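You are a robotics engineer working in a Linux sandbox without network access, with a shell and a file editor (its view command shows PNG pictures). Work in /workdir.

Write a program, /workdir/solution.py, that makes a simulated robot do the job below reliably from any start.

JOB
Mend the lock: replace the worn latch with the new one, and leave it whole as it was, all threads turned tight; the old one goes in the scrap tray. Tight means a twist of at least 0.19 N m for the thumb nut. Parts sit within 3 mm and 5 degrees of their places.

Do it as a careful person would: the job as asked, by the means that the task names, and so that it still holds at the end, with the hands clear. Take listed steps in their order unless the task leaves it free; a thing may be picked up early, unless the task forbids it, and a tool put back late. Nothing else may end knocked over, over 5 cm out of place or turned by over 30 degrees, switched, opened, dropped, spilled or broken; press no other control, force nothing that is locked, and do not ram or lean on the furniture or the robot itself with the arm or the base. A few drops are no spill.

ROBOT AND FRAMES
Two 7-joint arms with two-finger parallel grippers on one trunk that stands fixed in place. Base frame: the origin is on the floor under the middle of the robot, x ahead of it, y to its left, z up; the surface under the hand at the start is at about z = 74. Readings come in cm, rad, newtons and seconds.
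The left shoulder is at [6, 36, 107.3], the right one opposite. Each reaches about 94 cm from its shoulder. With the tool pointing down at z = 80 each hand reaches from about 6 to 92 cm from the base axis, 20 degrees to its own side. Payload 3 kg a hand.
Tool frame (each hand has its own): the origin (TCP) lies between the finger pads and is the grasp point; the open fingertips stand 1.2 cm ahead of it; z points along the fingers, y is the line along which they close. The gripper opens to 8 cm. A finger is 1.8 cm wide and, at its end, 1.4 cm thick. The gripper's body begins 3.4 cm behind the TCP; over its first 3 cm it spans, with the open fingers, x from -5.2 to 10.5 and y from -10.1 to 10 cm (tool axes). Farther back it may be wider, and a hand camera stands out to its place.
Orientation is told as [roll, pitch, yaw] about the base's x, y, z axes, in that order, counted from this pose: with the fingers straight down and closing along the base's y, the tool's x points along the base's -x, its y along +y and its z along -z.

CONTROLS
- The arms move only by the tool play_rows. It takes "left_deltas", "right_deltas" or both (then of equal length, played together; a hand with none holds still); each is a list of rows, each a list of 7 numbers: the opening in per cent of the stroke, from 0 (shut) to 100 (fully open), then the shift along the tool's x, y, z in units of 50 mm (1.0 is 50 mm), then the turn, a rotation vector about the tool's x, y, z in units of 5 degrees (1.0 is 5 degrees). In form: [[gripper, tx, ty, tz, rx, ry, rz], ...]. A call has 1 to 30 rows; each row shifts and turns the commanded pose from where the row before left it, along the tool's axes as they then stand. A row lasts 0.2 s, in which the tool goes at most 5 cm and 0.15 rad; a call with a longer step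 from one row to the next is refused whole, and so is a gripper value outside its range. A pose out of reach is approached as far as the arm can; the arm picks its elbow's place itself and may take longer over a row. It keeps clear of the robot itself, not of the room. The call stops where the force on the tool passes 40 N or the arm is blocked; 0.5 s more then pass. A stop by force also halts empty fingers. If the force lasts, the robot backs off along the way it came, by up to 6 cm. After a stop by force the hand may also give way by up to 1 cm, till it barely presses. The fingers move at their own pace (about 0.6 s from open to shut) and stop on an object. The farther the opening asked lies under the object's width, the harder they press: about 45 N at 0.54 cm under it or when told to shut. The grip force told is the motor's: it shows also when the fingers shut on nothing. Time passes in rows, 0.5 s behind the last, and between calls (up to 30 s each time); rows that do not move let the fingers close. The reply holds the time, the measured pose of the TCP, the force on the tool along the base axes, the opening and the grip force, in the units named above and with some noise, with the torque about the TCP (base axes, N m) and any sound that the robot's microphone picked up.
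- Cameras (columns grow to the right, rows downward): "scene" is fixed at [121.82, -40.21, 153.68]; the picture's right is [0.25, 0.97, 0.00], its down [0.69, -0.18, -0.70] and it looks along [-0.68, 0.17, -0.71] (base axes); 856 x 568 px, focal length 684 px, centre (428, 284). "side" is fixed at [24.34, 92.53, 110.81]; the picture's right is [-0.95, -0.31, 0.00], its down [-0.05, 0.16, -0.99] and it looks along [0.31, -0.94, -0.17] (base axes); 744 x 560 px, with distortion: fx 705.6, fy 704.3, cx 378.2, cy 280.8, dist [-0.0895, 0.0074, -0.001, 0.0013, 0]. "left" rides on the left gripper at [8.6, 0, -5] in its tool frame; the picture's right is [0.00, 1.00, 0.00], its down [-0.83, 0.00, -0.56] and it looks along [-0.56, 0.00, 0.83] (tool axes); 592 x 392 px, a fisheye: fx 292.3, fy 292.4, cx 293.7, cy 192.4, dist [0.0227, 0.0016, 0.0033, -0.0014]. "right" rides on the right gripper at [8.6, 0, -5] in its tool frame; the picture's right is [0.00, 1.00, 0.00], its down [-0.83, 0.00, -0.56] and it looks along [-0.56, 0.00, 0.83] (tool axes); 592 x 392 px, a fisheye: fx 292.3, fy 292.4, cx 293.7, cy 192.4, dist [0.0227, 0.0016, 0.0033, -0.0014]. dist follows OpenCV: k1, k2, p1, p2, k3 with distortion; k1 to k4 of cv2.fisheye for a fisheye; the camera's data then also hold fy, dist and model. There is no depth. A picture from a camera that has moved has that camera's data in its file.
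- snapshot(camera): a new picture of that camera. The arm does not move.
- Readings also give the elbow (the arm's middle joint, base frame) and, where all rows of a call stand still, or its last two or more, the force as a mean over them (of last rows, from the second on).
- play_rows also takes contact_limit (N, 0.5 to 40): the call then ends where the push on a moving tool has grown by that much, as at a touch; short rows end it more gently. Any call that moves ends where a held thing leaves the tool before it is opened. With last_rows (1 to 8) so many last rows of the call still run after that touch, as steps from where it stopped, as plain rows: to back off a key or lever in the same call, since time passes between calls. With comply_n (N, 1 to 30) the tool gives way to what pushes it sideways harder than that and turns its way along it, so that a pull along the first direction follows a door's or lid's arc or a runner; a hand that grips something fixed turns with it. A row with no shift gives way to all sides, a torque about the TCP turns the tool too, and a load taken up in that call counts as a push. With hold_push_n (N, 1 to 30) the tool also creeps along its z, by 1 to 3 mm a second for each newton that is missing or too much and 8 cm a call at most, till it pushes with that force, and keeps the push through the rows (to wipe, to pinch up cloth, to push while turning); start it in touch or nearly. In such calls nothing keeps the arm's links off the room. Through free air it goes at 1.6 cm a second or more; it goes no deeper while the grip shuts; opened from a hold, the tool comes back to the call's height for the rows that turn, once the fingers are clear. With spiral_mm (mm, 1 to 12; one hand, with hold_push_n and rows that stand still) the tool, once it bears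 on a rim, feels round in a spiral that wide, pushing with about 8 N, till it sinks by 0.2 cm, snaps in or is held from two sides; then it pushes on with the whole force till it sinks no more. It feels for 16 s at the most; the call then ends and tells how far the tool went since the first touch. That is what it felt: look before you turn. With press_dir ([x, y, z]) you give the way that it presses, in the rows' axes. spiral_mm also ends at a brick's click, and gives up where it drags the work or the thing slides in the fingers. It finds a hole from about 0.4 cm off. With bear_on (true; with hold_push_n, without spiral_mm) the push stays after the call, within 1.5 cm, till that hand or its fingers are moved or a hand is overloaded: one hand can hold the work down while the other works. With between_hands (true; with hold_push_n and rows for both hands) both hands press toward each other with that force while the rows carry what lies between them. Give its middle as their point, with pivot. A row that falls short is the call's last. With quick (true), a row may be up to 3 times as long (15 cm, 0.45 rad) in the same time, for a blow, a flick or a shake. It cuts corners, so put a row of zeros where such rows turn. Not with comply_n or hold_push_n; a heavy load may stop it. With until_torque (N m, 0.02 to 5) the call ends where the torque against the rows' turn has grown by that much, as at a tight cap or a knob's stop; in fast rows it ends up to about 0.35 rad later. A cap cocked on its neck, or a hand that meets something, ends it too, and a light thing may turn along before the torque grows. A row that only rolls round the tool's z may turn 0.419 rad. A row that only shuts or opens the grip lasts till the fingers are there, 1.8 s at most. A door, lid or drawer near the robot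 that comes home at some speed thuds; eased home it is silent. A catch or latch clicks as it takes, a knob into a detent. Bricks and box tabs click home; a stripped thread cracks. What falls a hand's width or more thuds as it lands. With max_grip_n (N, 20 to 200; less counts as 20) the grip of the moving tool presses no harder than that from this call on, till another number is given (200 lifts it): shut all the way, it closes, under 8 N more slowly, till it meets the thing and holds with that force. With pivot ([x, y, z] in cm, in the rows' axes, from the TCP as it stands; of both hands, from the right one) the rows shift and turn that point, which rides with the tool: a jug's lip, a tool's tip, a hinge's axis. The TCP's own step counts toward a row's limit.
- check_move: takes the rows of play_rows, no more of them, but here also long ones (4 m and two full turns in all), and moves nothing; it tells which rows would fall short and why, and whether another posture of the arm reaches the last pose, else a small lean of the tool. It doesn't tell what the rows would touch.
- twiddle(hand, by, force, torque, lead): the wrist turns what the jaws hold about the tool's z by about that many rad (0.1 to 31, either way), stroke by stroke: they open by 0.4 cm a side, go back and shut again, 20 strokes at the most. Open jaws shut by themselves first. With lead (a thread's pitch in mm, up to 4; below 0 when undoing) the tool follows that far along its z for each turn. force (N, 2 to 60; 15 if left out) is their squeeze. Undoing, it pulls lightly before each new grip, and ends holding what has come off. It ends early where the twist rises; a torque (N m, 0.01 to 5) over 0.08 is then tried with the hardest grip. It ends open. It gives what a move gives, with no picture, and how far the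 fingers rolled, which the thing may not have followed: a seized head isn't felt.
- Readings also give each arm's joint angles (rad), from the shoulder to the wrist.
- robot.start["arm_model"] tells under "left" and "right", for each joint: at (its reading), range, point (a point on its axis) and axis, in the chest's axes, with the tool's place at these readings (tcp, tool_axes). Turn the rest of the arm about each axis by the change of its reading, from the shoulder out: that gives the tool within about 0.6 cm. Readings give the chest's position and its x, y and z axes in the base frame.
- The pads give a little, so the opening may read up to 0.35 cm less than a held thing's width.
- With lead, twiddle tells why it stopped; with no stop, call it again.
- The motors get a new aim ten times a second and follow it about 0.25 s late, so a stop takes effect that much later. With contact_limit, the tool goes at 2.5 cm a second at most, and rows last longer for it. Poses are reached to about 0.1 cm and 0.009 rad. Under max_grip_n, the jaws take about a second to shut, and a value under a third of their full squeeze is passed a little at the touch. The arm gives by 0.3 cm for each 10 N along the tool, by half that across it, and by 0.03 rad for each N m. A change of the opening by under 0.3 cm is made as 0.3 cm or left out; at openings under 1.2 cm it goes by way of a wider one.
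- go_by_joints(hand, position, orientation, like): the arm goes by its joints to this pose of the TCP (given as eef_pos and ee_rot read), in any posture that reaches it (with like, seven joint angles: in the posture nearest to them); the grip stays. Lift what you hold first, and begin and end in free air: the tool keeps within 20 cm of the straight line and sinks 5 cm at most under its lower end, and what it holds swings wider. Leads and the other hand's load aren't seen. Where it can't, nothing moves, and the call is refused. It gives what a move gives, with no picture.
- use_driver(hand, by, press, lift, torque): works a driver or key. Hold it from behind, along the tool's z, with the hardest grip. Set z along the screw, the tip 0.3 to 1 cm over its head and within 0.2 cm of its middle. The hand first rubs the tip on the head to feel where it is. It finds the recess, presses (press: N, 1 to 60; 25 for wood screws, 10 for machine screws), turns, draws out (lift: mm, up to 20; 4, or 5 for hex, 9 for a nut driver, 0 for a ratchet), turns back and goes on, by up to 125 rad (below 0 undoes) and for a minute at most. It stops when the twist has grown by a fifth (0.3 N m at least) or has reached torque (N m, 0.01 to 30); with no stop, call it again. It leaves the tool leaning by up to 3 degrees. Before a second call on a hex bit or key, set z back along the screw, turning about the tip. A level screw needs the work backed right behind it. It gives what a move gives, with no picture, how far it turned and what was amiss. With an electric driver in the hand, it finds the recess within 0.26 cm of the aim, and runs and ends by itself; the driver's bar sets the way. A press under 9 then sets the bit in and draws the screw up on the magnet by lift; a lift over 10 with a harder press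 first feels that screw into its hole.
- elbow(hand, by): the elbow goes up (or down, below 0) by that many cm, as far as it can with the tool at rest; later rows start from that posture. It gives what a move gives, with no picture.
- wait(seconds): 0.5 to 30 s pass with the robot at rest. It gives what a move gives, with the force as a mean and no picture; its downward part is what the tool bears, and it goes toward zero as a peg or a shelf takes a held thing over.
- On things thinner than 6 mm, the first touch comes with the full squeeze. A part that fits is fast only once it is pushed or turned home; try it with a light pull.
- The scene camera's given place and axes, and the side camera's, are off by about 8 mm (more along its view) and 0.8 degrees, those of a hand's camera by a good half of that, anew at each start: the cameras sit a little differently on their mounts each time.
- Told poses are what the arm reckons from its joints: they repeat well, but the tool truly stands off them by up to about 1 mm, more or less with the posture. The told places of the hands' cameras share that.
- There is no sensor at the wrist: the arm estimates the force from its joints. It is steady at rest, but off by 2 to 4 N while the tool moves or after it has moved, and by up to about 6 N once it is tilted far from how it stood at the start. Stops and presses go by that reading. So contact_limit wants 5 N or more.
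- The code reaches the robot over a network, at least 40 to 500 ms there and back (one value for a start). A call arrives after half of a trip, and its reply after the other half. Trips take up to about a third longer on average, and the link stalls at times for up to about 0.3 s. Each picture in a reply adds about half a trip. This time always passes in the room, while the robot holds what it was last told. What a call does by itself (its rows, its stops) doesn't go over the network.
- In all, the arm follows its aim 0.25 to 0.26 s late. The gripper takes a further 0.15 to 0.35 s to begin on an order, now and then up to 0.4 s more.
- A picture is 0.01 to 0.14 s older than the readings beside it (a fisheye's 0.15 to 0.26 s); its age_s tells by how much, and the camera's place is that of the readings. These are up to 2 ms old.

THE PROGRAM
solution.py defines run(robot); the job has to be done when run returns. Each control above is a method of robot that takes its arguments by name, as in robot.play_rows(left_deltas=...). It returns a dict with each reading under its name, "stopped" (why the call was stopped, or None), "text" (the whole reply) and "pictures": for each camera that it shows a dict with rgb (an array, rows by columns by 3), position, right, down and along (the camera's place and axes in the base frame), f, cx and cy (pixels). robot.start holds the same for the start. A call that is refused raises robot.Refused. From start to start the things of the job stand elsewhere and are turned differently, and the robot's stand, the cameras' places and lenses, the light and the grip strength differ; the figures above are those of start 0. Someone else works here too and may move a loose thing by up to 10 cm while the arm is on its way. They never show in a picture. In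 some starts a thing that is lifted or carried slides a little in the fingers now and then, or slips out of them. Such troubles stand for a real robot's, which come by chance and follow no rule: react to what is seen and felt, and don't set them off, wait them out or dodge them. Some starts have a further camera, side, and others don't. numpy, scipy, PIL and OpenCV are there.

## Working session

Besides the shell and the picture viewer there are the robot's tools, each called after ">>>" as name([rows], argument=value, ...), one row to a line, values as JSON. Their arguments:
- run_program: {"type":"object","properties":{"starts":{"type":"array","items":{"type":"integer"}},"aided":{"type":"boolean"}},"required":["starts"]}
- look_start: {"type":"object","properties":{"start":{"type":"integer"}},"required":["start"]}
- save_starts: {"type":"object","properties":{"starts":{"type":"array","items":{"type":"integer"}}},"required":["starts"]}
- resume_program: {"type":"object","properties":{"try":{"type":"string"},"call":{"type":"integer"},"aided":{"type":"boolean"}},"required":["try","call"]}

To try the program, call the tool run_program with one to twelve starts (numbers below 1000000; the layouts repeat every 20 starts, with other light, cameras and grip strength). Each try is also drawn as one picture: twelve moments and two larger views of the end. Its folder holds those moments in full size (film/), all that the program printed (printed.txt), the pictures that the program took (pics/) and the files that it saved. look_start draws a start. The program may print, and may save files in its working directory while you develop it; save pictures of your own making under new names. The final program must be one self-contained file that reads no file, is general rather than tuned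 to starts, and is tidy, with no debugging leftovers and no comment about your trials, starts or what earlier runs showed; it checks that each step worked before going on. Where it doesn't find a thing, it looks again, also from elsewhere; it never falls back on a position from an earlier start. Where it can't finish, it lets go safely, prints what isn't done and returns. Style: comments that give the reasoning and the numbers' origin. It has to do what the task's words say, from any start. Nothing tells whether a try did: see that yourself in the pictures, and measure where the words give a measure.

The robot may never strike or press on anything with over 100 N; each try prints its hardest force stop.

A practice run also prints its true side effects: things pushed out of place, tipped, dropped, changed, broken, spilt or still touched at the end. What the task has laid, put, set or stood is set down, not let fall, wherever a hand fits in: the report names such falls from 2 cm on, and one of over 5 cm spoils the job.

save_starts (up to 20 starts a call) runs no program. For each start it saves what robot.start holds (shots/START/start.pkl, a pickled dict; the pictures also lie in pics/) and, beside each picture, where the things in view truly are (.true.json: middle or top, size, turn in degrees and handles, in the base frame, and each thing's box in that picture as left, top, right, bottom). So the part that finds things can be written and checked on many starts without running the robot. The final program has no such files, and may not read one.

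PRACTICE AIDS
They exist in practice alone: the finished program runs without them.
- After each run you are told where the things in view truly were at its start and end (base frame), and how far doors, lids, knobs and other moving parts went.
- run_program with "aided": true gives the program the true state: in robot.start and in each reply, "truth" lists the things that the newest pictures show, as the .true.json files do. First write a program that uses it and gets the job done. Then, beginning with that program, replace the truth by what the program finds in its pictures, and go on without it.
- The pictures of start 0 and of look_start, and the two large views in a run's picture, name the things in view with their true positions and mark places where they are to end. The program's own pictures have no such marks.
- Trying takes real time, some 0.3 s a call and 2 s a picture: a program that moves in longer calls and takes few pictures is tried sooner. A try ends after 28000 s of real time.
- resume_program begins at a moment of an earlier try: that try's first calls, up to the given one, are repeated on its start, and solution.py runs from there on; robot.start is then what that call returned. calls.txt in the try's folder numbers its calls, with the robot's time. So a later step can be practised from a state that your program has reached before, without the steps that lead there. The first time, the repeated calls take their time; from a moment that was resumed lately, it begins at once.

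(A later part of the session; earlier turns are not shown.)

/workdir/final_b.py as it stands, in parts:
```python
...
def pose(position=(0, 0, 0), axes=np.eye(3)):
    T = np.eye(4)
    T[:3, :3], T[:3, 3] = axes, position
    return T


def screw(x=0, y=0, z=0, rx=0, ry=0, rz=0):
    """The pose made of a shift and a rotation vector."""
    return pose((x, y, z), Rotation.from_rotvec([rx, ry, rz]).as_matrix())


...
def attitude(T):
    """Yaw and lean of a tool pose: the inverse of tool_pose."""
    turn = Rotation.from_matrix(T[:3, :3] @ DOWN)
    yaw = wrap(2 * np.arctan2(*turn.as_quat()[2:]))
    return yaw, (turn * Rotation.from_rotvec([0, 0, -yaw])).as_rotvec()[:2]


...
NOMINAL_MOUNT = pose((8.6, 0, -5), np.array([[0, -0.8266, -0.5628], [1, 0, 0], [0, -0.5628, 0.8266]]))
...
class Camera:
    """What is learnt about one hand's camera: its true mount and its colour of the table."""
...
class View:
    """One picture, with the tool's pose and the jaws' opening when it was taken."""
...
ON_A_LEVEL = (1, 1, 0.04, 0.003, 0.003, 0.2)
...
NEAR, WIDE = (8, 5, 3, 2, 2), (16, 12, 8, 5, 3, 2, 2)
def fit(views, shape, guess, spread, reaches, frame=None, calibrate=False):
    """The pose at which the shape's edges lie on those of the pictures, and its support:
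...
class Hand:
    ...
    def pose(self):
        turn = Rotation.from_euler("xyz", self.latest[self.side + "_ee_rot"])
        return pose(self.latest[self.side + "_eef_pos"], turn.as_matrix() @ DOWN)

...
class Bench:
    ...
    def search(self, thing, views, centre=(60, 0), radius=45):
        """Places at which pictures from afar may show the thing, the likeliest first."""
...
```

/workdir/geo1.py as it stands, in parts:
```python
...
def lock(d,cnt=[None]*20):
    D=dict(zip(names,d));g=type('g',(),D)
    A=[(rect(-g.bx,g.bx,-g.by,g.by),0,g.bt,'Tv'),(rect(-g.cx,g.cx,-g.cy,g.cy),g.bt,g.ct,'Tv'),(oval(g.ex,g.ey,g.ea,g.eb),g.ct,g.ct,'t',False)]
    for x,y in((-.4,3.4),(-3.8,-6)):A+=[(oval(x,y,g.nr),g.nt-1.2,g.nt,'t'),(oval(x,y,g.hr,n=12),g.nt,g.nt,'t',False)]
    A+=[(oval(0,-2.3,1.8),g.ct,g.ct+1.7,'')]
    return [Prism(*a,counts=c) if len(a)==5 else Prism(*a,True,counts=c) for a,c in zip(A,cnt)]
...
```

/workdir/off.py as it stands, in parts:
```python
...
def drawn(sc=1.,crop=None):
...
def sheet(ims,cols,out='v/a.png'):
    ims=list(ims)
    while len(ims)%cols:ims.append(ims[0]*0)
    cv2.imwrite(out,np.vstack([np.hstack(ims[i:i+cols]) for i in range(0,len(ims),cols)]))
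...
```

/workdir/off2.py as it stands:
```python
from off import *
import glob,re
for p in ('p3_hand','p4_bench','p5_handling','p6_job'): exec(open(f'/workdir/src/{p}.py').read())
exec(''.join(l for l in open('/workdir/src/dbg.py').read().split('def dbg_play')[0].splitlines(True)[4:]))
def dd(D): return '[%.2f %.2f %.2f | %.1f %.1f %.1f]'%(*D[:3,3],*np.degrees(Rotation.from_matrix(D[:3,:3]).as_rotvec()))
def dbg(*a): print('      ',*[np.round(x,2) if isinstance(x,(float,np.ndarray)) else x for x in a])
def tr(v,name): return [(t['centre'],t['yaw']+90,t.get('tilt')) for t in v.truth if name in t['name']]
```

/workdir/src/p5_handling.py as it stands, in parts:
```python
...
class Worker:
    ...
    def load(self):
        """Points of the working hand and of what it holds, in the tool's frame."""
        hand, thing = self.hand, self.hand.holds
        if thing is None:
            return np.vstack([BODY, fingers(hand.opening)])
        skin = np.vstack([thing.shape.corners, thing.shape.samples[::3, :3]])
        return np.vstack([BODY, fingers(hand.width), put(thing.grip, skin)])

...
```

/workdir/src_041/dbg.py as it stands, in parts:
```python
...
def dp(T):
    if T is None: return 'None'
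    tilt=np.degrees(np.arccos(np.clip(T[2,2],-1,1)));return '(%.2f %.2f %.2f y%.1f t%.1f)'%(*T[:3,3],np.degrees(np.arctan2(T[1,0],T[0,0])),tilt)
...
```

View /workdir/runs/041_start205/film.png

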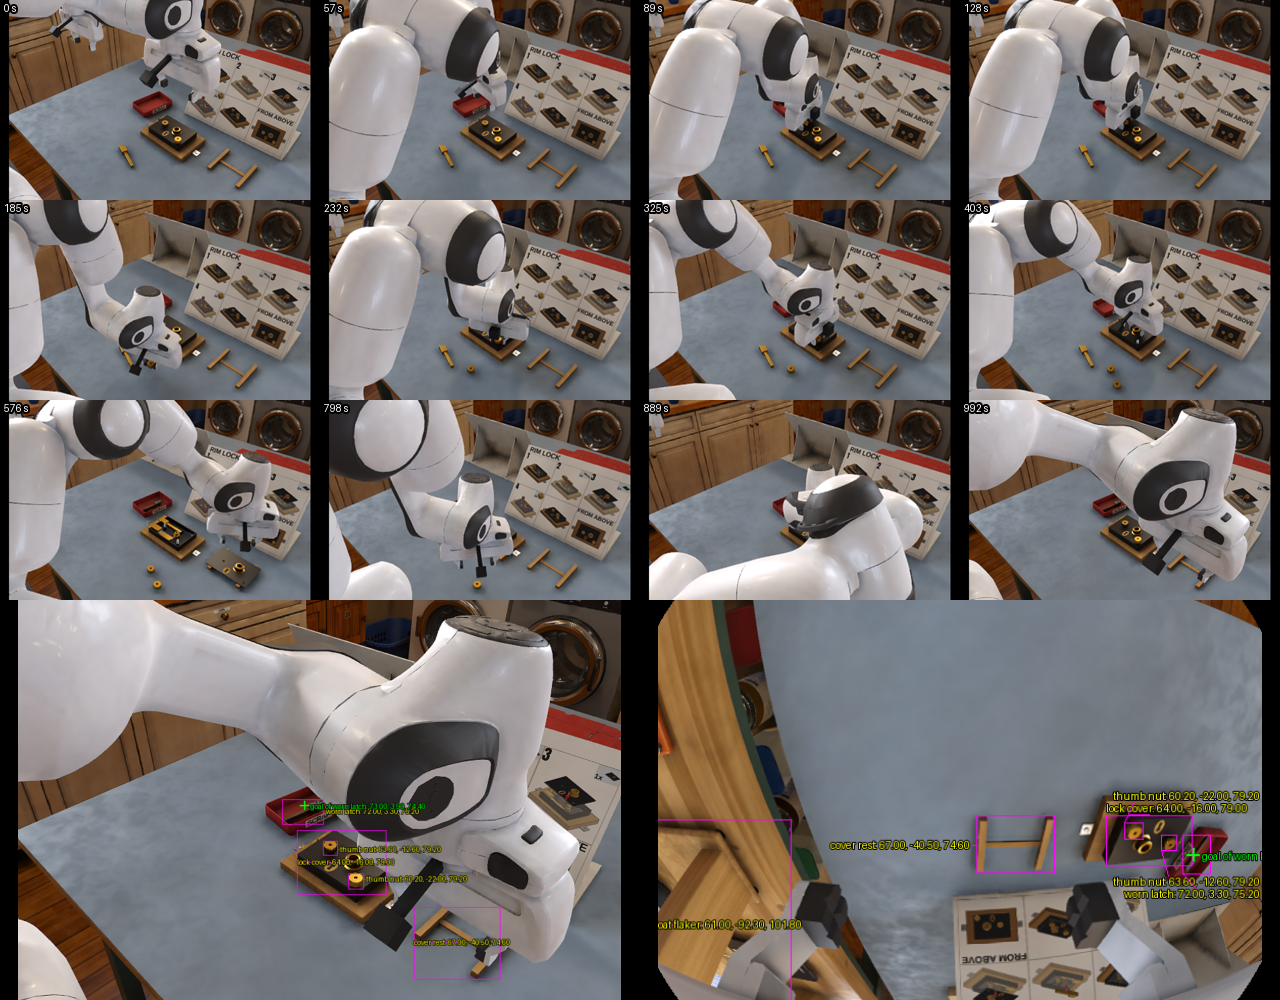

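>>> run_program(starts=[212,213,214,215,216,217,218,219,1234,5679,43210,777003])

```text
start 212: the program ran to its end; ended at 1112 s after 610 calls; force stops 0; side effects: none; picture: runs/042_start212/film.png
truly, at the start (base frame, cm): new latch middle [59.2, 13.3, 74.8], turned 56.0 degrees; lock cover middle [59.0, -16.0, 79.0], turned -90.0 degrees; thumb nut middle [58.6, -12.6, 79.2], turned -90.0 degrees; thumb nut middle [55.2, -22.0, 79.2], turned -90.0 degrees; worn latch middle [61.2, -12.8, 77.0], turned -90.0 degrees; lock scrap top [74.2, 8.9, 74.4], turned -124.0 degrees; cover rest middle [62.0, -40.5, 74.6], turned -90.0 degrees; scrap tray middle [74.2, 8.9, 75.5], turned -124.0 degrees; leaflet middle [91.2, -30.9, 87.3], turned -84.0 degrees
truly, at the end (base frame, cm): new latch middle [61.2, -12.9, 77.0], turned -90.0 degrees; lock cover middle [59.1, -16.0, 79.0], turned -90.0 degrees; thumb nut middle [58.6, -12.6, 79.2], turned 42.0 degrees; thumb nut middle [55.2, -22.0, 79.2], turned -24.0 degrees; worn latch middle [74.3, 8.7, 75.2], turned -110.0 degrees; lock scrap top [74.2, 8.9, 74.4], turned -124.0 degrees; cover rest middle [62.0, -40.5, 74.6], turned -90.0 degrees; oat flaker middle [56.0, -92.3, 101.8], turned 0.0 degrees
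Trouble: the thumb nut gave the fingers no hold.
The lock is mended.

start 213: the program ran to its end; ended at 1020 s after 622 calls; force stops 0; side effects: none; picture: runs/042_start213/film.png
truly, at the start (base frame, cm): new latch middle [39.7, -4.2, 74.8], turned -129.0 degrees; lock cover middle [59.0, -11.0, 79.0], turned -90.0 degrees; thumb nut middle [58.6, -7.6, 79.2], turned -90.0 degrees; thumb nut middle [55.2, -17.0, 79.2], turned -90.0 degrees; worn latch middle [61.2, -7.8, 77.0], turned -90.0 degrees; lock scrap top [58.5, 18.0, 74.4], turned 109.0 degrees; cover rest middle [62.0, -35.5, 74.6], turned -90.0 degrees; scrap tray middle [58.5, 18.0, 75.5], turned 109.0 degrees; leaflet middle [91.9, -22.2, 87.3], turned -103.0 degrees
truly, at the end (base frame, cm): new latch middle [61.2, -7.8, 77.0], turned -90.0 degrees; lock cover middle [59.0, -11.0, 79.0], turned -90.0 degrees; thumb nut middle [58.6, -7.6, 79.2], turned 38.0 degrees; thumb nut middle [55.2, -17.0, 79.2], turned 36.0 degrees; worn latch middle [58.7, 18.0, 75.2], turned -87.0 degrees; lock scrap top [58.5, 18.0, 74.4], turned 109.0 degrees; oat flaker middle [56.0, -87.2, 101.8], turned 0.0 degrees; cover rest middle [62.0, -35.5, 74.6], turned -90.0 degrees
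Trouble: the new latch does not go into its place.
Trouble: the new latch does not go into its place.
The lock is mended.

start 214: the program ran to its end; ended at 1079 s after 622 calls; force stops 0; side effects: none; picture: runs/042_start214/film.png
truly, at the start (base frame, cm): new latch middle [46.4, 5.9, 74.8], turned -18.0 degrees; lock cover middle [69.0, -11.0, 79.0], turned -90.0 degrees; thumb nut middle [68.6, -7.6, 79.2], turned -90.0 degrees; thumb nut middle [65.2, -17.0, 79.2], turned -90.0 degrees; worn latch middle [71.2, -7.8, 77.0], turned -90.0 degrees; lock scrap top [75.5, 23.5, 74.4], turned 121.0 degrees; scrap tray middle [75.5, 23.5, 75.5], turned 121.0 degrees; cover rest middle [72.0, -35.5, 74.6], turned -90.0 degrees; leaflet middle [90.8, -26.0, 87.3], turned -87.0 degrees
truly, at the end (base frame, cm): new latch middle [71.2, -7.9, 77.0], turned -90.0 degrees; lock cover middle [69.0, -11.0, 79.0], turned -90.0 degrees; thumb nut middle [68.6, -7.6, 79.2], turned 60.0 degrees; thumb nut middle [65.2, -17.0, 79.2], turned 30.0 degrees; worn latch middle [76.4, 23.7, 75.2], turned -87.0 degrees; lock scrap top [75.5, 23.5, 74.4], turned 121.0 degrees; oat flaker middle [66.0, -87.3, 101.8], turned 0.0 degrees
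Trouble: the new latch gave the fingers no hold.
Trouble: the cover slipped out of the fingers.
The lock is mended.

start 215: the program ran to its end; ended at 1285 s after 582 calls; force stops 0; side effects: none; picture: runs/042_start215/film.png
truly, at the start (base frame, cm): new latch middle [57.7, 10.8, 74.8], turned -91.0 degrees; lock cover middle [59.0, -16.0, 79.0], turned -90.0 degrees; thumb nut middle [58.6, -12.6, 79.2], turned -90.0 degrees; thumb nut middle [55.2, -22.0, 79.2], turned -90.0 degrees; worn latch middle [61.2, -12.8, 77.0], turned -90.0 degrees; lock scrap top [74.8, 2.7, 74.4], turned -88.0 degrees; cover rest middle [62.0, -40.5, 74.6], turned -90.0 degrees; scrap tray middle [74.8, 2.7, 75.5], turned -88.0 degrees; leaflet middle [84.1, -35.3, 87.3], turned -88.0 degrees
truly, at the end (base frame, cm): new latch middle [61.2, -12.8, 77.0], turned -90.0 degrees; lock cover middle [59.0, -16.0, 79.0], turned -90.0 degrees; thumb nut middle [58.6, -12.6, 79.2], turned 70.0 degrees; thumb nut middle [55.2, -22.0, 79.2], turned 36.0 degrees; worn latch middle [74.7, 3.4, 75.2], turned -117.0 degrees; lock scrap top [74.8, 2.7, 74.4], turned -88.0 degrees; cover rest middle [62.0, -40.5, 74.6], turned -90.0 degrees; oat flaker middle [56.0, -92.2, 101.8], turned 0.0 degrees
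Trouble: the new latch slipped out of the fingers.
Trouble: the thumb nut gave the fingers no hold.
The lock is mended.

start 216: the program ran to its end; ended at 1210 s after 629 calls; force stops 0; side effects: none; picture: runs/042_start216/film.png
truly, at the start (base frame, cm): new latch middle [51.1, 7.1, 74.8], turned 158.0 degrees; lock cover middle [59.0, -11.0, 79.0], turned -90.0 degrees; thumb nut middle [58.6, -7.6, 79.2], turned -90.0 degrees; thumb nut middle [55.2, -17.0, 79.2], turned -90.0 degrees; worn latch middle [61.2, -7.8, 77.0], turned -90.0 degrees; lock scrap top [75.9, 11.9, 74.4], turned -92.0 degrees; cover rest middle [62.0, -35.5, 74.6], turned -90.0 degrees; scrap tray middle [75.9, 11.9, 75.5], turned -92.0 degrees
truly, at the end (base frame, cm): new latch middle [61.2, -7.9, 77.0], turned -90.0 degrees; lock cover middle [59.1, -11.0, 79.0], turned -90.0 degrees; thumb nut middle [58.6, -7.6, 79.2], turned 33.0 degrees; thumb nut middle [55.2, -17.0, 79.2], turned 33.0 degrees; worn latch middle [76.1, 11.9, 75.2], turned -92.0 degrees; lock scrap top [75.9, 11.9, 74.4], turned -92.0 degrees; oat flaker middle [56.0, -87.3, 101.8], turned 0.0 degrees; cover rest middle [62.0, -35.5, 74.6], turned -90.0 degrees
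Trouble: the new latch gave the fingers no hold.
Trouble: the new latch slipped out of the fingers.
Trouble: the new latch slipped out of the fingers.
The lock is mended.

start 217: the program ran to its end; ended at 1132 s after 530 calls; force stops 1, the hardest at 40 N; side effects: none; picture: runs/042_start217/film.png
truly, at the start (base frame, cm): new latch middle [55.3, 10.0, 74.8], turned -107.0 degrees; lock cover middle [59.0, -11.0, 79.0], turned -90.0 degrees; thumb nut middle [58.6, -7.6, 79.2], turned -90.0 degrees; thumb nut middle [55.2, -17.0, 79.2], turned -90.0 degrees; worn latch middle [61.2, -7.8, 77.0], turned -90.0 degrees; lock scrap top [73.5, 15.7, 74.4], turned -68.0 degrees; scrap tray middle [73.5, 15.7, 75.5], turned -68.0 degrees; cover rest middle [62.0, -35.5, 74.6], turned -90.0 degrees; leaflet middle [88.5, -22.8, 87.3], turned -75.0 degrees
truly, at the end (base frame, cm): new latch middle [61.2, -7.9, 77.0], turned -90.0 degrees; lock cover middle [59.0, -11.0, 79.0], turned -90.0 degrees; thumb nut middle [58.6, -7.6, 79.2], turned 57.0 degrees; thumb nut middle [55.2, -17.0, 79.2], turned 32.0 degrees; worn latch middle [73.7, 15.6, 75.2], turned -83.0 degrees; lock scrap top [73.5, 15.7, 74.4], turned -68.0 degrees; oat flaker middle [56.0, -87.3, 101.8], turned 0.0 degrees; cover rest middle [62.0, -35.5, 74.6], turned -90.0 degrees
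The lock is mended.

start 218: the program ran to its end; ended at 1630 s after 587 calls; force stops 0; side effects: none; picture: runs/042_start218/film.png
truly, at the start (base frame, cm): new latch middle [36.2, 1.8, 74.8], turned 162.0 degrees; lock cover middle [59.0, -11.0, 79.0], turned -90.0 degrees; thumb nut middle [58.6, -7.6, 79.2], turned -90.0 degrees; thumb nut middle [55.2, -17.0, 79.2], turned -90.0 degrees; worn latch middle [61.2, -7.8, 77.0], turned -90.0 degrees; lock scrap top [61.4, 25.1, 74.4], turned 155.0 degrees; scrap tray middle [61.4, 25.1, 75.5], turned 155.0 degrees; cover rest middle [62.0, -35.5, 74.6], turned -90.0 degrees; leaflet middle [86.8, -27.5, 87.3], turned -97.0 degrees
truly, at the end (base frame, cm): new latch middle [36.2, 1.8, 74.8], turned 162.0 degrees; lock cover middle [59.0, -11.0, 79.0], turned -90.0 degrees; thumb nut middle [58.6, -7.6, 79.2], turned -90.0 degrees; thumb nut middle [55.2, -17.0, 79.2], turned -90.0 degrees; worn latch middle [61.2, -7.8, 77.0], turned -90.0 degrees; lock scrap top [61.4, 25.1, 74.4], turned 155.0 degrees; oat flaker middle [56.0, -87.2, 101.8], turned 0.0 degrees; cover rest middle [62.0, -35.5, 74.6], turned -90.0 degrees
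Trouble: the right camera's pictures do not fit the lock.
Trouble: the right camera's pictures do not fit the lock.
Trouble: the right camera's pictures do not fit the lock.
Trouble: the right camera's pictures do not fit the lock.
Trouble: the right camera's pictures do not fit the lock.
Trouble: the right camera's pictures do not fit the lock.
Trouble: the right camera's pictures do not fit the lock.
Trouble: the right camera's pictures do not fit the lock.
Trouble: the right camera's pictures do not fit the lock.
Trouble: the right camera's pictures do not fit the lock.
Trouble: the right camera's pictures do not fit the lock.
Trouble: the right camera's pictures do not fit the lock.
Trouble: the right camera's pictures do not fit the lock.
Trouble: the right camera's pictures do not fit the lock.
Trouble: the right camera's pictures do not fit the lock.
Trouble: the right camera's pictures do not fit the lock.
Trouble: the right camera's pictures do not fit the lock.
Trouble: the right camera's pictures do not fit the lock.
Trouble: the right camera's pictures do not fit the lock.
Trouble: the right camera's pictures do not fit the lock.
Trouble: the right camera's pictures do not fit the lock.
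Trouble: the right camera's pictures do not fit the lock.
Trouble: the right camera's pictures do not fit the lock.
Trouble: the right camera's pictures do not fit the lock.
Stopped: too many attempts failed. Not done: find the lock; take the first thumb nut off; take the second thumb nut off; take the cover off; put the worn latch in the scrap tray; fit the new latch; put the cover on; screw the first thumb nut on; screw the second thumb nut on.

start 219: the program ran to its end; ended at 1017 s after 568 calls; force stops 0; side effects: none; picture: runs/042_start219/film.png
truly, at the start (base frame, cm): new latch middle [37.8, 6.9, 74.8], turned 173.0 degrees; lock cover middle [59.0, -11.0, 79.0], turned -90.0 degrees; thumb nut middle [58.6, -7.6, 79.2], turned -90.0 degrees; thumb nut middle [55.2, -17.0, 79.2], turned -90.0 degrees; worn latch middle [61.2, -7.8, 77.0], turned -90.0 degrees; lock scrap top [70.9, 16.2, 74.4], turned -57.0 degrees; cover rest middle [62.0, -35.5, 74.6], turned -90.0 degrees; scrap tray middle [70.9, 16.2, 75.5], turned -57.0 degrees; leaflet middle [84.3, -22.4, 87.3], turned -79.0 degrees
truly, at the end (base frame, cm): new latch middle [61.2, -7.8, 77.0], turned -90.0 degrees; lock cover middle [59.1, -11.0, 79.0], turned -90.0 degrees; thumb nut middle [58.6, -7.6, 79.2], turned 95.0 degrees; thumb nut middle [55.2, -17.0, 79.2], turned 30.0 degrees; worn latch middle [70.7, 16.3, 75.2], turned -71.0 degrees; lock scrap top [70.9, 16.2, 74.4], turned -57.0 degrees; oat flaker middle [56.0, -87.3, 101.8], turned 0.0 degrees; cover rest middle [62.0, -35.5, 74.6], turned -90.0 degrees
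The lock is mended.

start 1234: the program ran to its end; ended at 1208 s after 597 calls; force stops 0; side effects: none; picture: runs/042_start1234/film.png
truly, at the start (base frame, cm): new latch middle [46.4, 5.9, 74.8], turned -18.0 degrees; lock cover middle [69.0, -11.0, 79.0], turned -90.0 degrees; thumb nut middle [68.6, -7.6, 79.2], turned -90.0 degrees; thumb nut middle [65.2, -17.0, 79.2], turned -90.0 degrees; worn latch middle [71.2, -7.8, 77.0], turned -90.0 degrees; lock scrap top [75.5, 23.5, 74.4], turned 121.0 degrees; scrap tray middle [75.5, 23.5, 75.5], turned 121.0 degrees; cover rest middle [72.0, -35.5, 74.6], turned -90.0 degrees; leaflet middle [90.8, -26.0, 87.3], turned -87.0 degrees
truly, at the end (base frame, cm): new latch middle [71.2, -7.9, 77.0], turned -90.0 degrees; lock cover middle [69.1, -11.1, 79.0], turned -90.0 degrees; thumb nut middle [68.6, -7.6, 79.2], turned 15.0 degrees; thumb nut middle [65.2, -17.0, 79.2], turned 42.0 degrees; worn latch middle [75.9, 23.9, 75.2], turned -87.0 degrees; lock scrap top [75.5, 23.5, 74.4], turned 121.0 degrees; oat flaker middle [66.0, -87.3, 101.8], turned 0.0 degrees
Trouble: the thumb nut slipped out of the fingers.
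Trouble: the robot refused a move (row 1 steps farther than a row can; nothing moved).
The lock is mended.

start 5679: the program ran to its end; ended at 1005 s after 583 calls; force stops 0; side effects: none; picture: runs/042_start5679/film.png
truly, at the start (base frame, cm): new latch middle [37.8, 6.9, 74.8], turned 173.0 degrees; lock cover middle [59.0, -11.0, 79.0], turned -90.0 degrees; thumb nut middle [58.6, -7.6, 79.2], turned -90.0 degrees; thumb nut middle [55.2, -17.0, 79.2], turned -90.0 degrees; worn latch middle [61.2, -7.8, 77.0], turned -90.0 degrees; lock scrap top [70.9, 16.2, 74.4], turned -57.0 degrees; scrap tray middle [70.9, 16.2, 75.5], turned -57.0 degrees; cover rest middle [62.0, -35.5, 74.6], turned -90.0 degrees; leaflet middle [84.3, -22.4, 87.3], turned -79.0 degrees
truly, at the end (base frame, cm): new latch middle [61.2, -7.8, 77.0], turned -90.0 degrees; lock cover middle [59.0, -11.0, 79.0], turned -90.0 degrees; thumb nut middle [58.6, -7.6, 79.2], turned 29.0 degrees; thumb nut middle [55.2, -17.0, 79.2], turned 33.0 degrees; worn latch middle [71.3, 16.7, 75.2], turned -86.0 degrees; lock scrap top [70.9, 16.2, 74.4], turned -57.0 degrees; oat flaker middle [56.0, -87.2, 101.8], turned 0.0 degrees; cover rest middle [62.0, -35.5, 74.6], turned -90.0 degrees
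Trouble: the new latch gave the fingers no hold.
The lock is mended.

start 43210: the program ran to its end; ended at 923 s after 530 calls; force stops 0; side effects: none; picture: runs/042_start43210/film.png
truly, at the start (base frame, cm): new latch middle [52.1, 22.6, 74.8], turned 23.0 degrees; lock cover middle [59.0, -6.0, 79.0], turned -90.0 degrees; thumb nut middle [58.6, -2.6, 79.2], turned -90.0 degrees; thumb nut middle [55.2, -12.0, 79.2], turned -90.0 degrees; worn latch middle [61.2, -2.8, 77.0], turned -90.0 degrees; lock scrap top [72.7, 19.4, 74.4], turned -113.0 degrees; cover rest middle [62.0, -30.5, 74.6], turned -90.0 degrees; scrap tray middle [72.7, 19.4, 75.5], turned -113.0 degrees; leaflet middle [87.2, -13.7, 87.3], turned -97.0 degrees
truly, at the end (base frame, cm): new latch middle [61.2, -2.8, 77.0], turned -90.0 degrees; lock cover middle [59.0, -6.0, 79.0], turned -90.0 degrees; thumb nut middle [58.6, -2.6, 79.2], turned 40.0 degrees; thumb nut middle [55.2, -12.0, 79.2], turned 38.0 degrees; worn latch middle [72.1, 19.8, 75.2], turned 38.0 degrees; lock scrap top [72.7, 19.4, 74.4], turned -113.0 degrees; oat flaker middle [56.0, -82.3, 101.8], turned 0.0 degrees; cover rest middle [62.0, -30.5, 74.6], turned -90.0 degrees; oat flaker crank middle [66.2, -85.0, 99.1], turned to 0.0 degrees (shut 0.0, open 360.0)
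truly, parts that move: oat flaker crank turns from 0 (shut) to 360 (open) degrees: 0 at the start, 0 to 0 on the way, 0 at the end
The lock is mended.

start 777003: the program ran to its end; ended at 1103 s after 562 calls; force stops 0; side effects: none; picture: runs/042_start777003/film.png
truly, at the start (base frame, cm): new latch middle [56.9, 18.5, 74.8], turned 91.0 degrees; lock cover middle [64.0, -6.0, 79.0], turned -90.0 degrees; thumb nut middle [63.6, -2.6, 79.2], turned -90.0 degrees; thumb nut middle [60.2, -12.0, 79.2], turned -90.0 degrees; worn latch middle [66.2, -2.8, 77.0], turned -90.0 degrees; lock scrap top [86.4, 13.3, 74.4], turned -88.0 degrees; cover rest middle [67.0, -30.5, 74.6], turned -90.0 degrees; scrap tray middle [86.4, 13.3, 75.5], turned -88.0 degrees
truly, at the end (base frame, cm): new latch middle [66.2, -2.9, 77.0], turned -90.0 degrees; lock cover middle [64.0, -6.0, 79.0], turned -90.0 degrees; thumb nut middle [63.6, -2.6, 79.2], turned 36.0 degrees; thumb nut middle [60.2, -12.0, 79.2], turned 36.0 degrees; worn latch middle [85.8, 14.0, 75.2], turned 92.0 degrees; lock scrap top [86.4, 13.3, 74.4], turned -88.0 degrees; oat flaker middle [61.0, -82.3, 101.8], turned 0.0 degrees
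The lock is mended.
```

```bash
cd /workdir; ls runs/042_start218/pics | head -20; head -c 600 runs/042_start218/calls.txt; cat off.py; python3 - <<'EOF'
import cv2,glob,numpy as np
f=sorted(glob.glob('runs/042_start218/pics/*right.png'))[1:10]
print(f)
im=[cv2.imread(x) for x in f]
cv2.imwrite('v/a.png',np.vstack([np.hstack(im[i:i+3]) for i in (0,3,6)]))
EOF
```

```text
000_left.json
000_left.png
000_right.json
000_right.png
000_scene.json
000_scene.png
000_side.json
000_side.png
003_left.json
003_left.png
006_left.json
006_left.png
010_right.json
010_right.png
013_right.json
013_right.png
016_right.json
016_right.png
018_right.json
018_right.png
1 2.0 s play_rows
2 4.6 s play_rows
3 5.1 s snapshot
4 8.0 s play_rows
5 8.5 s snapshot
6 12.4 s play_rows
7 15.4 s play_rows
8 15.9 s snapshot
9 18.8 s play_rows
10 19.2 s snapshot
11 30.1 s play_rows
12 30.6 s snapshot
13 34.9 s play_rows
14 35.4 s snapshot
15 39.7 s play_rows
16 40.2 s snapshot
17 44.5 s play_rows
18 45.0 s snapshot
19 51.6 s play_rows
20 52.1 s snapshot
21 62.8 s play_rows
22 64.0 s play_rows
23 65.2 s play_rows
24 68.6 s play_rows
25 72.4 s play_rows
26 72.9 s snapshot
27 75.7 s play_rows
28 76.2 s snapshot
29 79.5 s play_rows
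30 83.2 s play_rows
31 83.7 s snapshot
32 86.import pickle,time,sys
exec(open('/workdir/src/p1_geometry.py').read()+open('/workdir/src/p2_vision.py').read())
np.set_printoptions(precision=3,suppress=True,linewidth=200)
def load(f,cam):
    d=pickle.load(open(f,'rb'));side=list(d['pictures'])[0];st=d['state']
    v=View(cam,d['pictures'][side],pose(st[side+'_eef_pos'],Rotation.from_euler('xyz',st[side+'_ee_rot']).as_matrix()@DOWN),st[side+'_grip_width']);v.truth=d.get('truth');return v
def xyy(T): return np.r_[T[:3,3],np.degrees(np.arctan2(T[1,0],T[0,0]))].round(2)
def drawn(sc=1.,crop=None):
    views,matches,Ts,ok,_=fit.last;k=0;out=[]
    for v,m,T in zip(views,matches,Ts):
        im=cv2.resize((np.sqrt(v.picture['rgb'][:,:,::-1]/255)*255).astype(np.uint8),None,fx=sc,fy=sc,interpolation=cv2.INTER_CUBIC)
        uv=v.project(put(T,m[0]))
        for q in uv:
            cv2.circle(im,tuple((((q+.5)*sc-.5)*16).astype(int).tolist()),14,(0,255,0) if ok[k] else (0,0,255),-1,cv2.LINE_AA,4);k+=1
        if crop:im=cv2.getRectSubPix(im,crop,tuple((uv.mean(0)*sc).tolist()))
        out.append(im)
    return out
def sheet(ims,cols,out='v/a.png'):
    ims=list(ims)
    while len(ims)%cols:ims.append(ims[0]*0)
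    cv2.imwrite(out,np.vstack([np.hstack(ims[i:i+cols]) for i in range(0,len(ims),cols)]))
def look(d,k):
    D=pickle.load(open(f'{d}/look{k:03d}.pk','rb'));cam=Camera();cam.mount=D['mount'];cam.table_colour=D['table']
    v=View(cam,{**D['pic'],'rgb':cv2.imdecode(D['pic']['rgb'],1)},D['tool'],D['width']);v.truth=D['truth'];return v
def shown(v,t=''):
    im=(np.sqrt(v.picture['rgb'][:,:,::-1]/255)*255).astype(np.uint8).copy();cv2.putText(im,str(t),(5,20),0,.6,(0,255,0),2);return im
def classes(v):
    c=v.colours;return np.uint8(np.dstack([c['table']*.4+c['pale'],c['yellow']+c['pale'],c['yellow']+c['red']+c['pale']]).clip(0,1)*255)
['runs/042_start218/pics/010_right.png', 'runs/042_start218/pics/013_right.png', 'runs/042_start218/pics/016_right.png', 'runs/042_start218/pics/018_right.png', 'runs/042_start218/pics/021_right.png', 'runs/042_start218/pics/024_right.png', 'runs/042_start218/pics/027_right.png', 'runs/042_start218/pics/042_right.png', 'runs/042_start218/pics/044_right.png']
```

View /workdir/v/a.png

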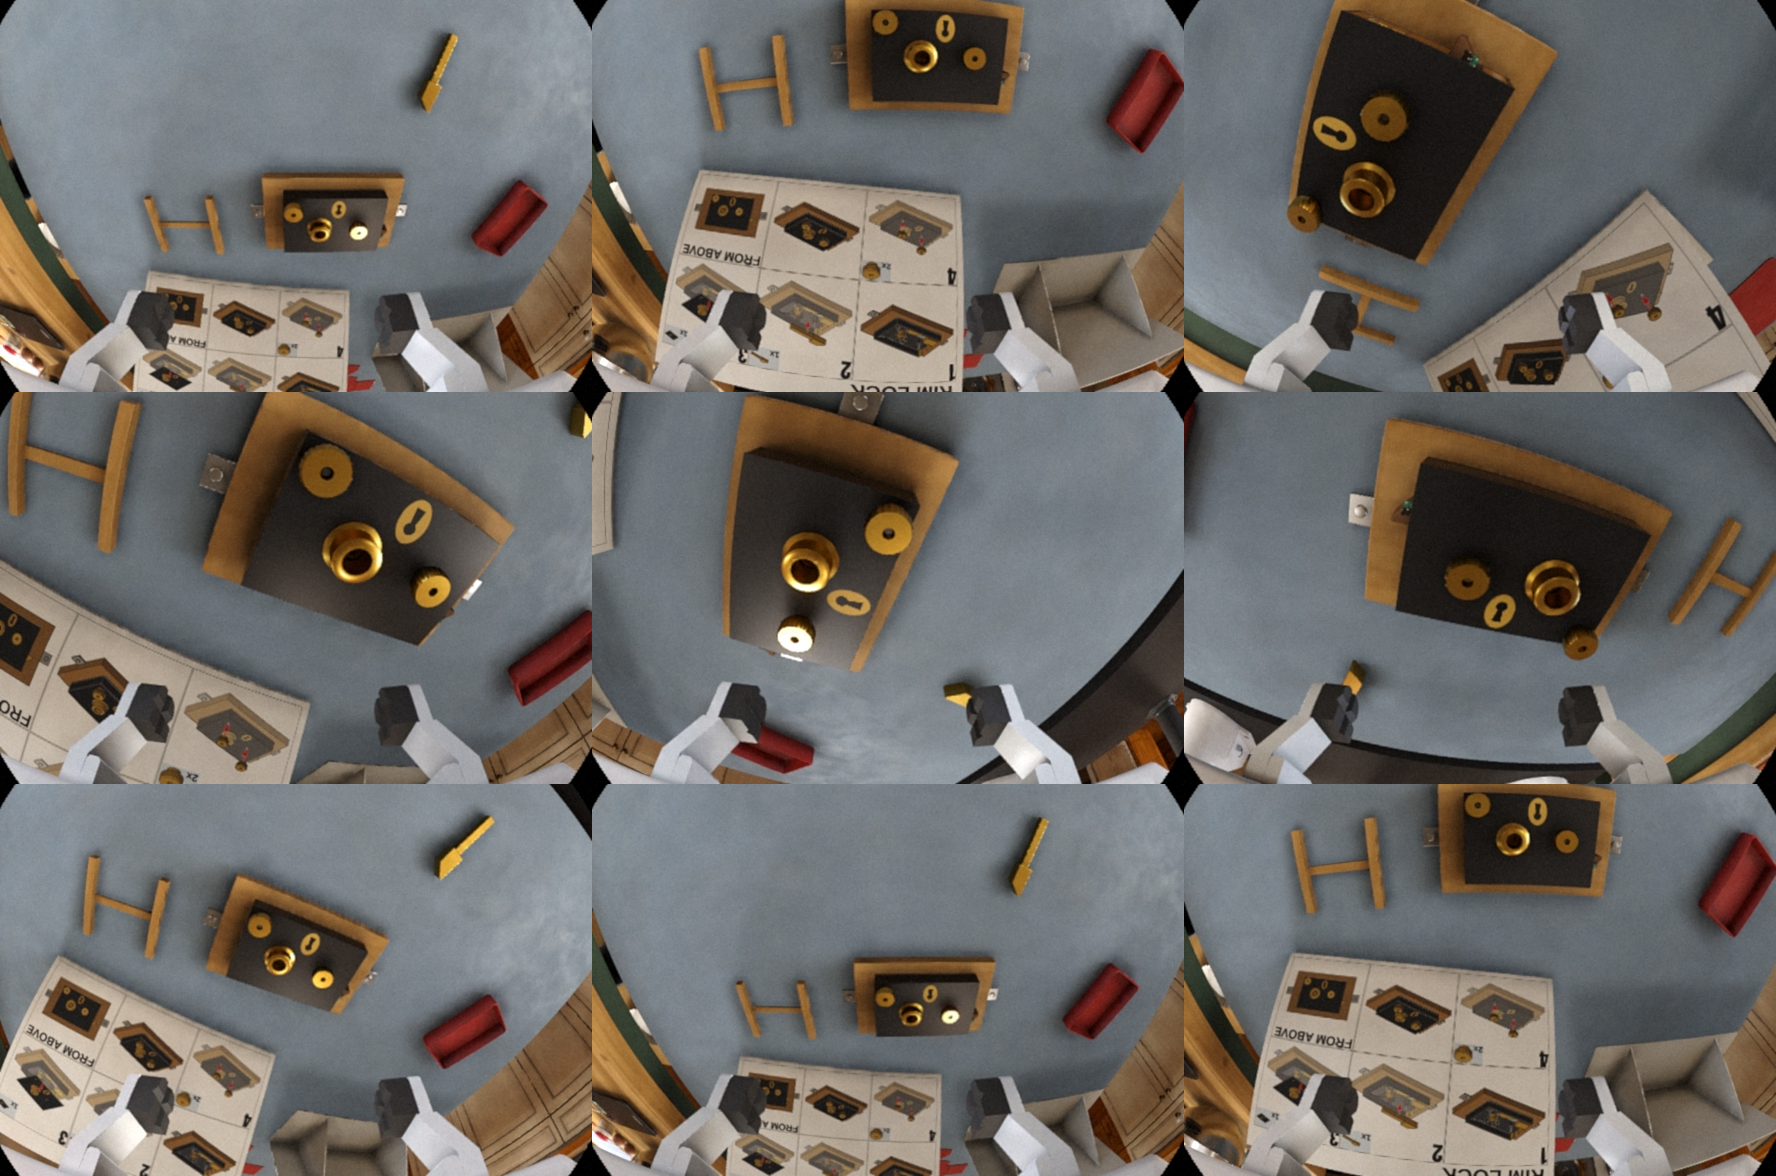

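```bash
cd /workdir && cat runs/042_start218/pics/016_right.json | tr -d ' \n' | cut -c1-600; echo; grep -h calibrated runs/03[89]*/log.txt runs/040*/log.txt | cut -c1-220 | head -12; cat > cal1.py <<'EOF'
from off2 import *
import json
def pv(f,cam):
    J=json.load(open(f[:-3]+'json'));rgb=cv2.imread(f)[:,:,::-1]
    eye=pose(J['position'],np.array([J['right'],J['down'],J['along']]).T)
    U,_,Vt=np.linalg.svd(eye[:3,:3]);eye[:3,:3]=U@Vt
    return View(cam,{**J,'rgb':rgb},eye@inv(NOMINAL_MOUNT),8.0)
if __name__=='__main__':
    d=sys.argv[1];f=sorted(glob.glob(f'runs/{d}/pics/*right.png'));cam=Camera()
    V=[pv(x,cam) for x in f[1:8]]
    for v in V: print(dp(v.tool),attitude(v.tool))
    B=Bench();lock=B.lock
    r=B.search(lock,V[:2]);print([(round(m,2),dp(T)) for m,T in r[:4]])
    lock.pose=r[0][1];views=V[2:]
    guess=fit(views[-1:],lock.shape,lock.pose,ON_A_LEVEL,WIDE)[0];print(dp(guess))
    fits=[]
    for guess,shift in itertools.product([guess,guess@screw(rz=np.pi)],[np.zeros(3),*0.5*np.eye(3),*-0.5*np.eye(3)]):
        cam.mount=NOMINAL_MOUNT@screw(*shift)
        T,s=fit(views,lock.shape,guess,ON_A_LEVEL,(20,*WIDE),calibrate=True);print(dp(T),round(s,2),dd(inv(NOMINAL_MOUNT)@cam.mount));fits.append((s,fit.last))
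    fit.last=max(fits,key=lambda x:x[0])[1];sheet(drawn(1.5,(560,520)),3)
EOF
python3 cal1.py 042_start218
```

```text
{"position":[60.22,-2.18,93.89],"right":[0.884,0.4675,-0.0021],"down":[0.3868,-0.7288,0.5649],"along":[0.2625,-0.5002,-0.8251],"f":292.3,"cx":293.7,"cy":192.4,"fy":292.4,"dist":[0.0227,0.0016,0.0033,-0.0014],"model":"fisheye","age_s":0.22}

  44.0 calibrated right (59.00 -6.04 73.97 y-0.2 t0.1) [0.43, 0.84, 0.47, 0.42, 0.63, 0.84, 0.84, 0.35, 0.62, 0.33, 0.44, 0.38, 0.62, 0.62] [0.44 -0.41 -0.43 | 0.3 -0.1 -0.1]
 437.2 calibrated left (58.95 -6.01 73.97 y0.0 t0.1) [0.9, 0.9, 0.9, 0.9, 0.9, 0.9, 0.9] [-0.25 -0.12 -0.54 | -0.5 -0.3 0.3]
  47.0 calibrated right (58.96 -15.95 73.97 y0.2 t0.1) [0.92, 0.92, 0.92, 0.92, 0.92, 0.92, 0.92, 0.62, 0.62, 0.62, 0.62, 0.62, 0.62, 0.62] [-0.06 0.39 -0.54 | 0.4 -0.1 -0.4]
 516.8 calibrated left (59.00 -16.01 73.97 y0.2 t0.1) [0.77, 0.77, 0.77, 0.77, 0.77, 0.77, 0.77] [0.36 -0.19 -0.45 | -0.5 -0.2 -0.0]
  42.4 calibrated right (58.97 -11.00 74.03 y0.0 t0.0) [0.92, 0.92, 0.92, 0.92, 0.73, 0.92, 0.92, 0.62, 0.62, 0.62, 0.61, 0.62, 0.61, 0.62] [0.65 -0.42 0.25 | -0.3 0.4 0.0]
  42.0 calibrated right (58.98 -11.03 73.98 y0.1 t0.1) [0.92, 0.92, 0.92, 0.92, 0.92, 0.92, 0.92, 0.64, 0.64, 0.48, 0.64, 0.38, 0.64, 0.64] [0.12 -0.38 -1.19 | 0.2 -0.1 -0.2]
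 459.5 calibrated left (58.99 -10.98 73.98 y0.0 t0.0) [0.84, 0.84, 0.84, 0.84, 0.84, 0.84, 0.84] [-0.06 0.53 -0.75 | 0.2 0.3 -0.2]
  43.9 calibrated right (58.91 -10.95 73.96 y0.1 t0.1) [0.9, 0.89, 0.9, 0.9, 0.9, 0.9, 0.9, 0.6, 0.4, 0.61, 0.39, 0.6, 0.4, 0.6] [-0.02 0.45 0.16 | -0.5 -0.4 0.1]
 513.0 calibrated left (59.04 -10.95 73.96 y0.1 t0.1) [0.83, 0.82, 0.83, 0.82, 0.82, 0.82, 0.83] [-0.27 -0.45 -0.47 | -0.2 0.4 -0.2]
  45.3 calibrated right (63.99 -6.01 74.00 y0.1 t0.0) [0.86, 0.86, 0.86, 0.86, 0.86, 0.86, 0.86, 0.6, 0.6, 0.6, 0.6, 0.6, 0.6, 0.6] [-0.15 0.10 -1.21 | -0.6 0.1 0.1]
 594.8 calibrated left (64.02 -6.11 74.01 y0.3 t0.1) [0.9, 0.91, 0.9, 0.9, 0.91, 0.9, 0.91] [0.05 -0.22 0.12 | 0.8 0.2 -0.1]
  41.0 calibrated right (59.03 -11.03 73.97 y-0.2 t0.1) [0.89, 0.89, 0.89, 0.89, 0.89, 0.89, 0.89, 0.61, 0.61, 0.61, 0.61, 0.61, 0.61, 0.61] [-0.14 0.14 -0.42 | -0.1 0.2 -0.2]
(39.98 -18.08 105.97 y-180.0 t179.8) (np.float64(0.0003346483113451093), array([-0.002, -0.001]))
(63.98 -18.09 105.94 y-180.0 t179.8) (np.float64(0.00044271864291367535), array([-0.001, -0.001]))
(64.24 -9.80 88.91 y117.9 t179.7) (np.float64(-1.0843406504271202), array([-0.003,  0.001]))
(61.93 -16.80 88.94 y-155.8 t179.7) (np.float64(0.4225392924077558), array([ 0.001, -0.004]))
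(55.19 -13.89 88.89 y-70.0 t179.7) (np.float64(1.9190963972210353), array([0.002, 0.004]))
(58.51 -7.38 88.94 y15.6 t179.6) (np.float64(-2.8691311155842385), array([-0.005, -0.002]))
(50.68 -16.31 103.81 y-156.0 t179.6) (np.float64(0.4188834188435493), array([ 0.005, -0.004]))
[(np.float64(0.81), '(59.80 -12.24 73.99 y0.1 t0.1)'), (np.float64(0.7), '(59.97 -12.21 73.99 y-0.0 t0.0)')]
(60.31 -11.80 73.98 y-0.0 t0.1)
(59.58 -11.66 73.98 y0.0 t0.1) 0.55 [0.05 -0.31 -0.23 | 0.3 0.5 0.3]
(60.01 -11.09 73.98 y-0.8 t0.0) 0.46 [0.29 -0.02 0.19 | 0.0 0.6 1.4]
(59.62 -11.71 73.98 y0.6 t0.2) 0.53 [-0.01 -0.17 -0.20 | 0.5 0.6 -0.3]
(59.58 -11.66 73.98 y0.0 t0.1) 0.55 [0.05 -0.31 -0.23 | 0.3 0.5 0.3]
(60.13 -12.21 73.98 y0.1 t0.2) 0.52 [-0.62 -0.06 -0.08 | 0.3 0.4 0.2]
(59.58 -11.66 73.98 y0.0 t0.1) 0.55 [0.06 -0.32 -0.23 | 0.3 0.5 0.3]
(59.58 -11.66 73.98 y0.1 t0.1) 0.55 [0.05 -0.31 -0.23 | 0.3 0.5 0.3]
(59.61 -11.66 73.98 y-179.9 t0.1) 0.4 [0.07 -0.30 -0.32 | 0.3 0.5 0.2]
(60.04 -11.07 73.98 y179.2 t0.1) 0.34 [0.27 0.00 0.21 | 0.0 0.6 1.4]
(59.83 -11.88 73.98 y-179.8 t0.1) 0.38 [-0.18 -0.17 -0.27 | 0.3 0.4 0.1]
(59.61 -11.66 73.98 y-179.9 t0.1) 0.4 [0.07 -0.30 -0.31 | 0.3 0.5 0.2]
(60.15 -12.18 73.98 y-179.9 t0.1) 0.37 [-0.57 -0.06 -0.18 | 0.3 0.4 0.2]
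(59.92 -11.97 73.98 y-179.8 t0.1) 0.36 [-0.29 -0.15 -0.24 | 0.3 0.4 0.1]
(59.83 -11.88 73.98 y-179.8 t0.1) 0.38 [-0.18 -0.18 -0.27 | 0.3 0.4 0.1]
```

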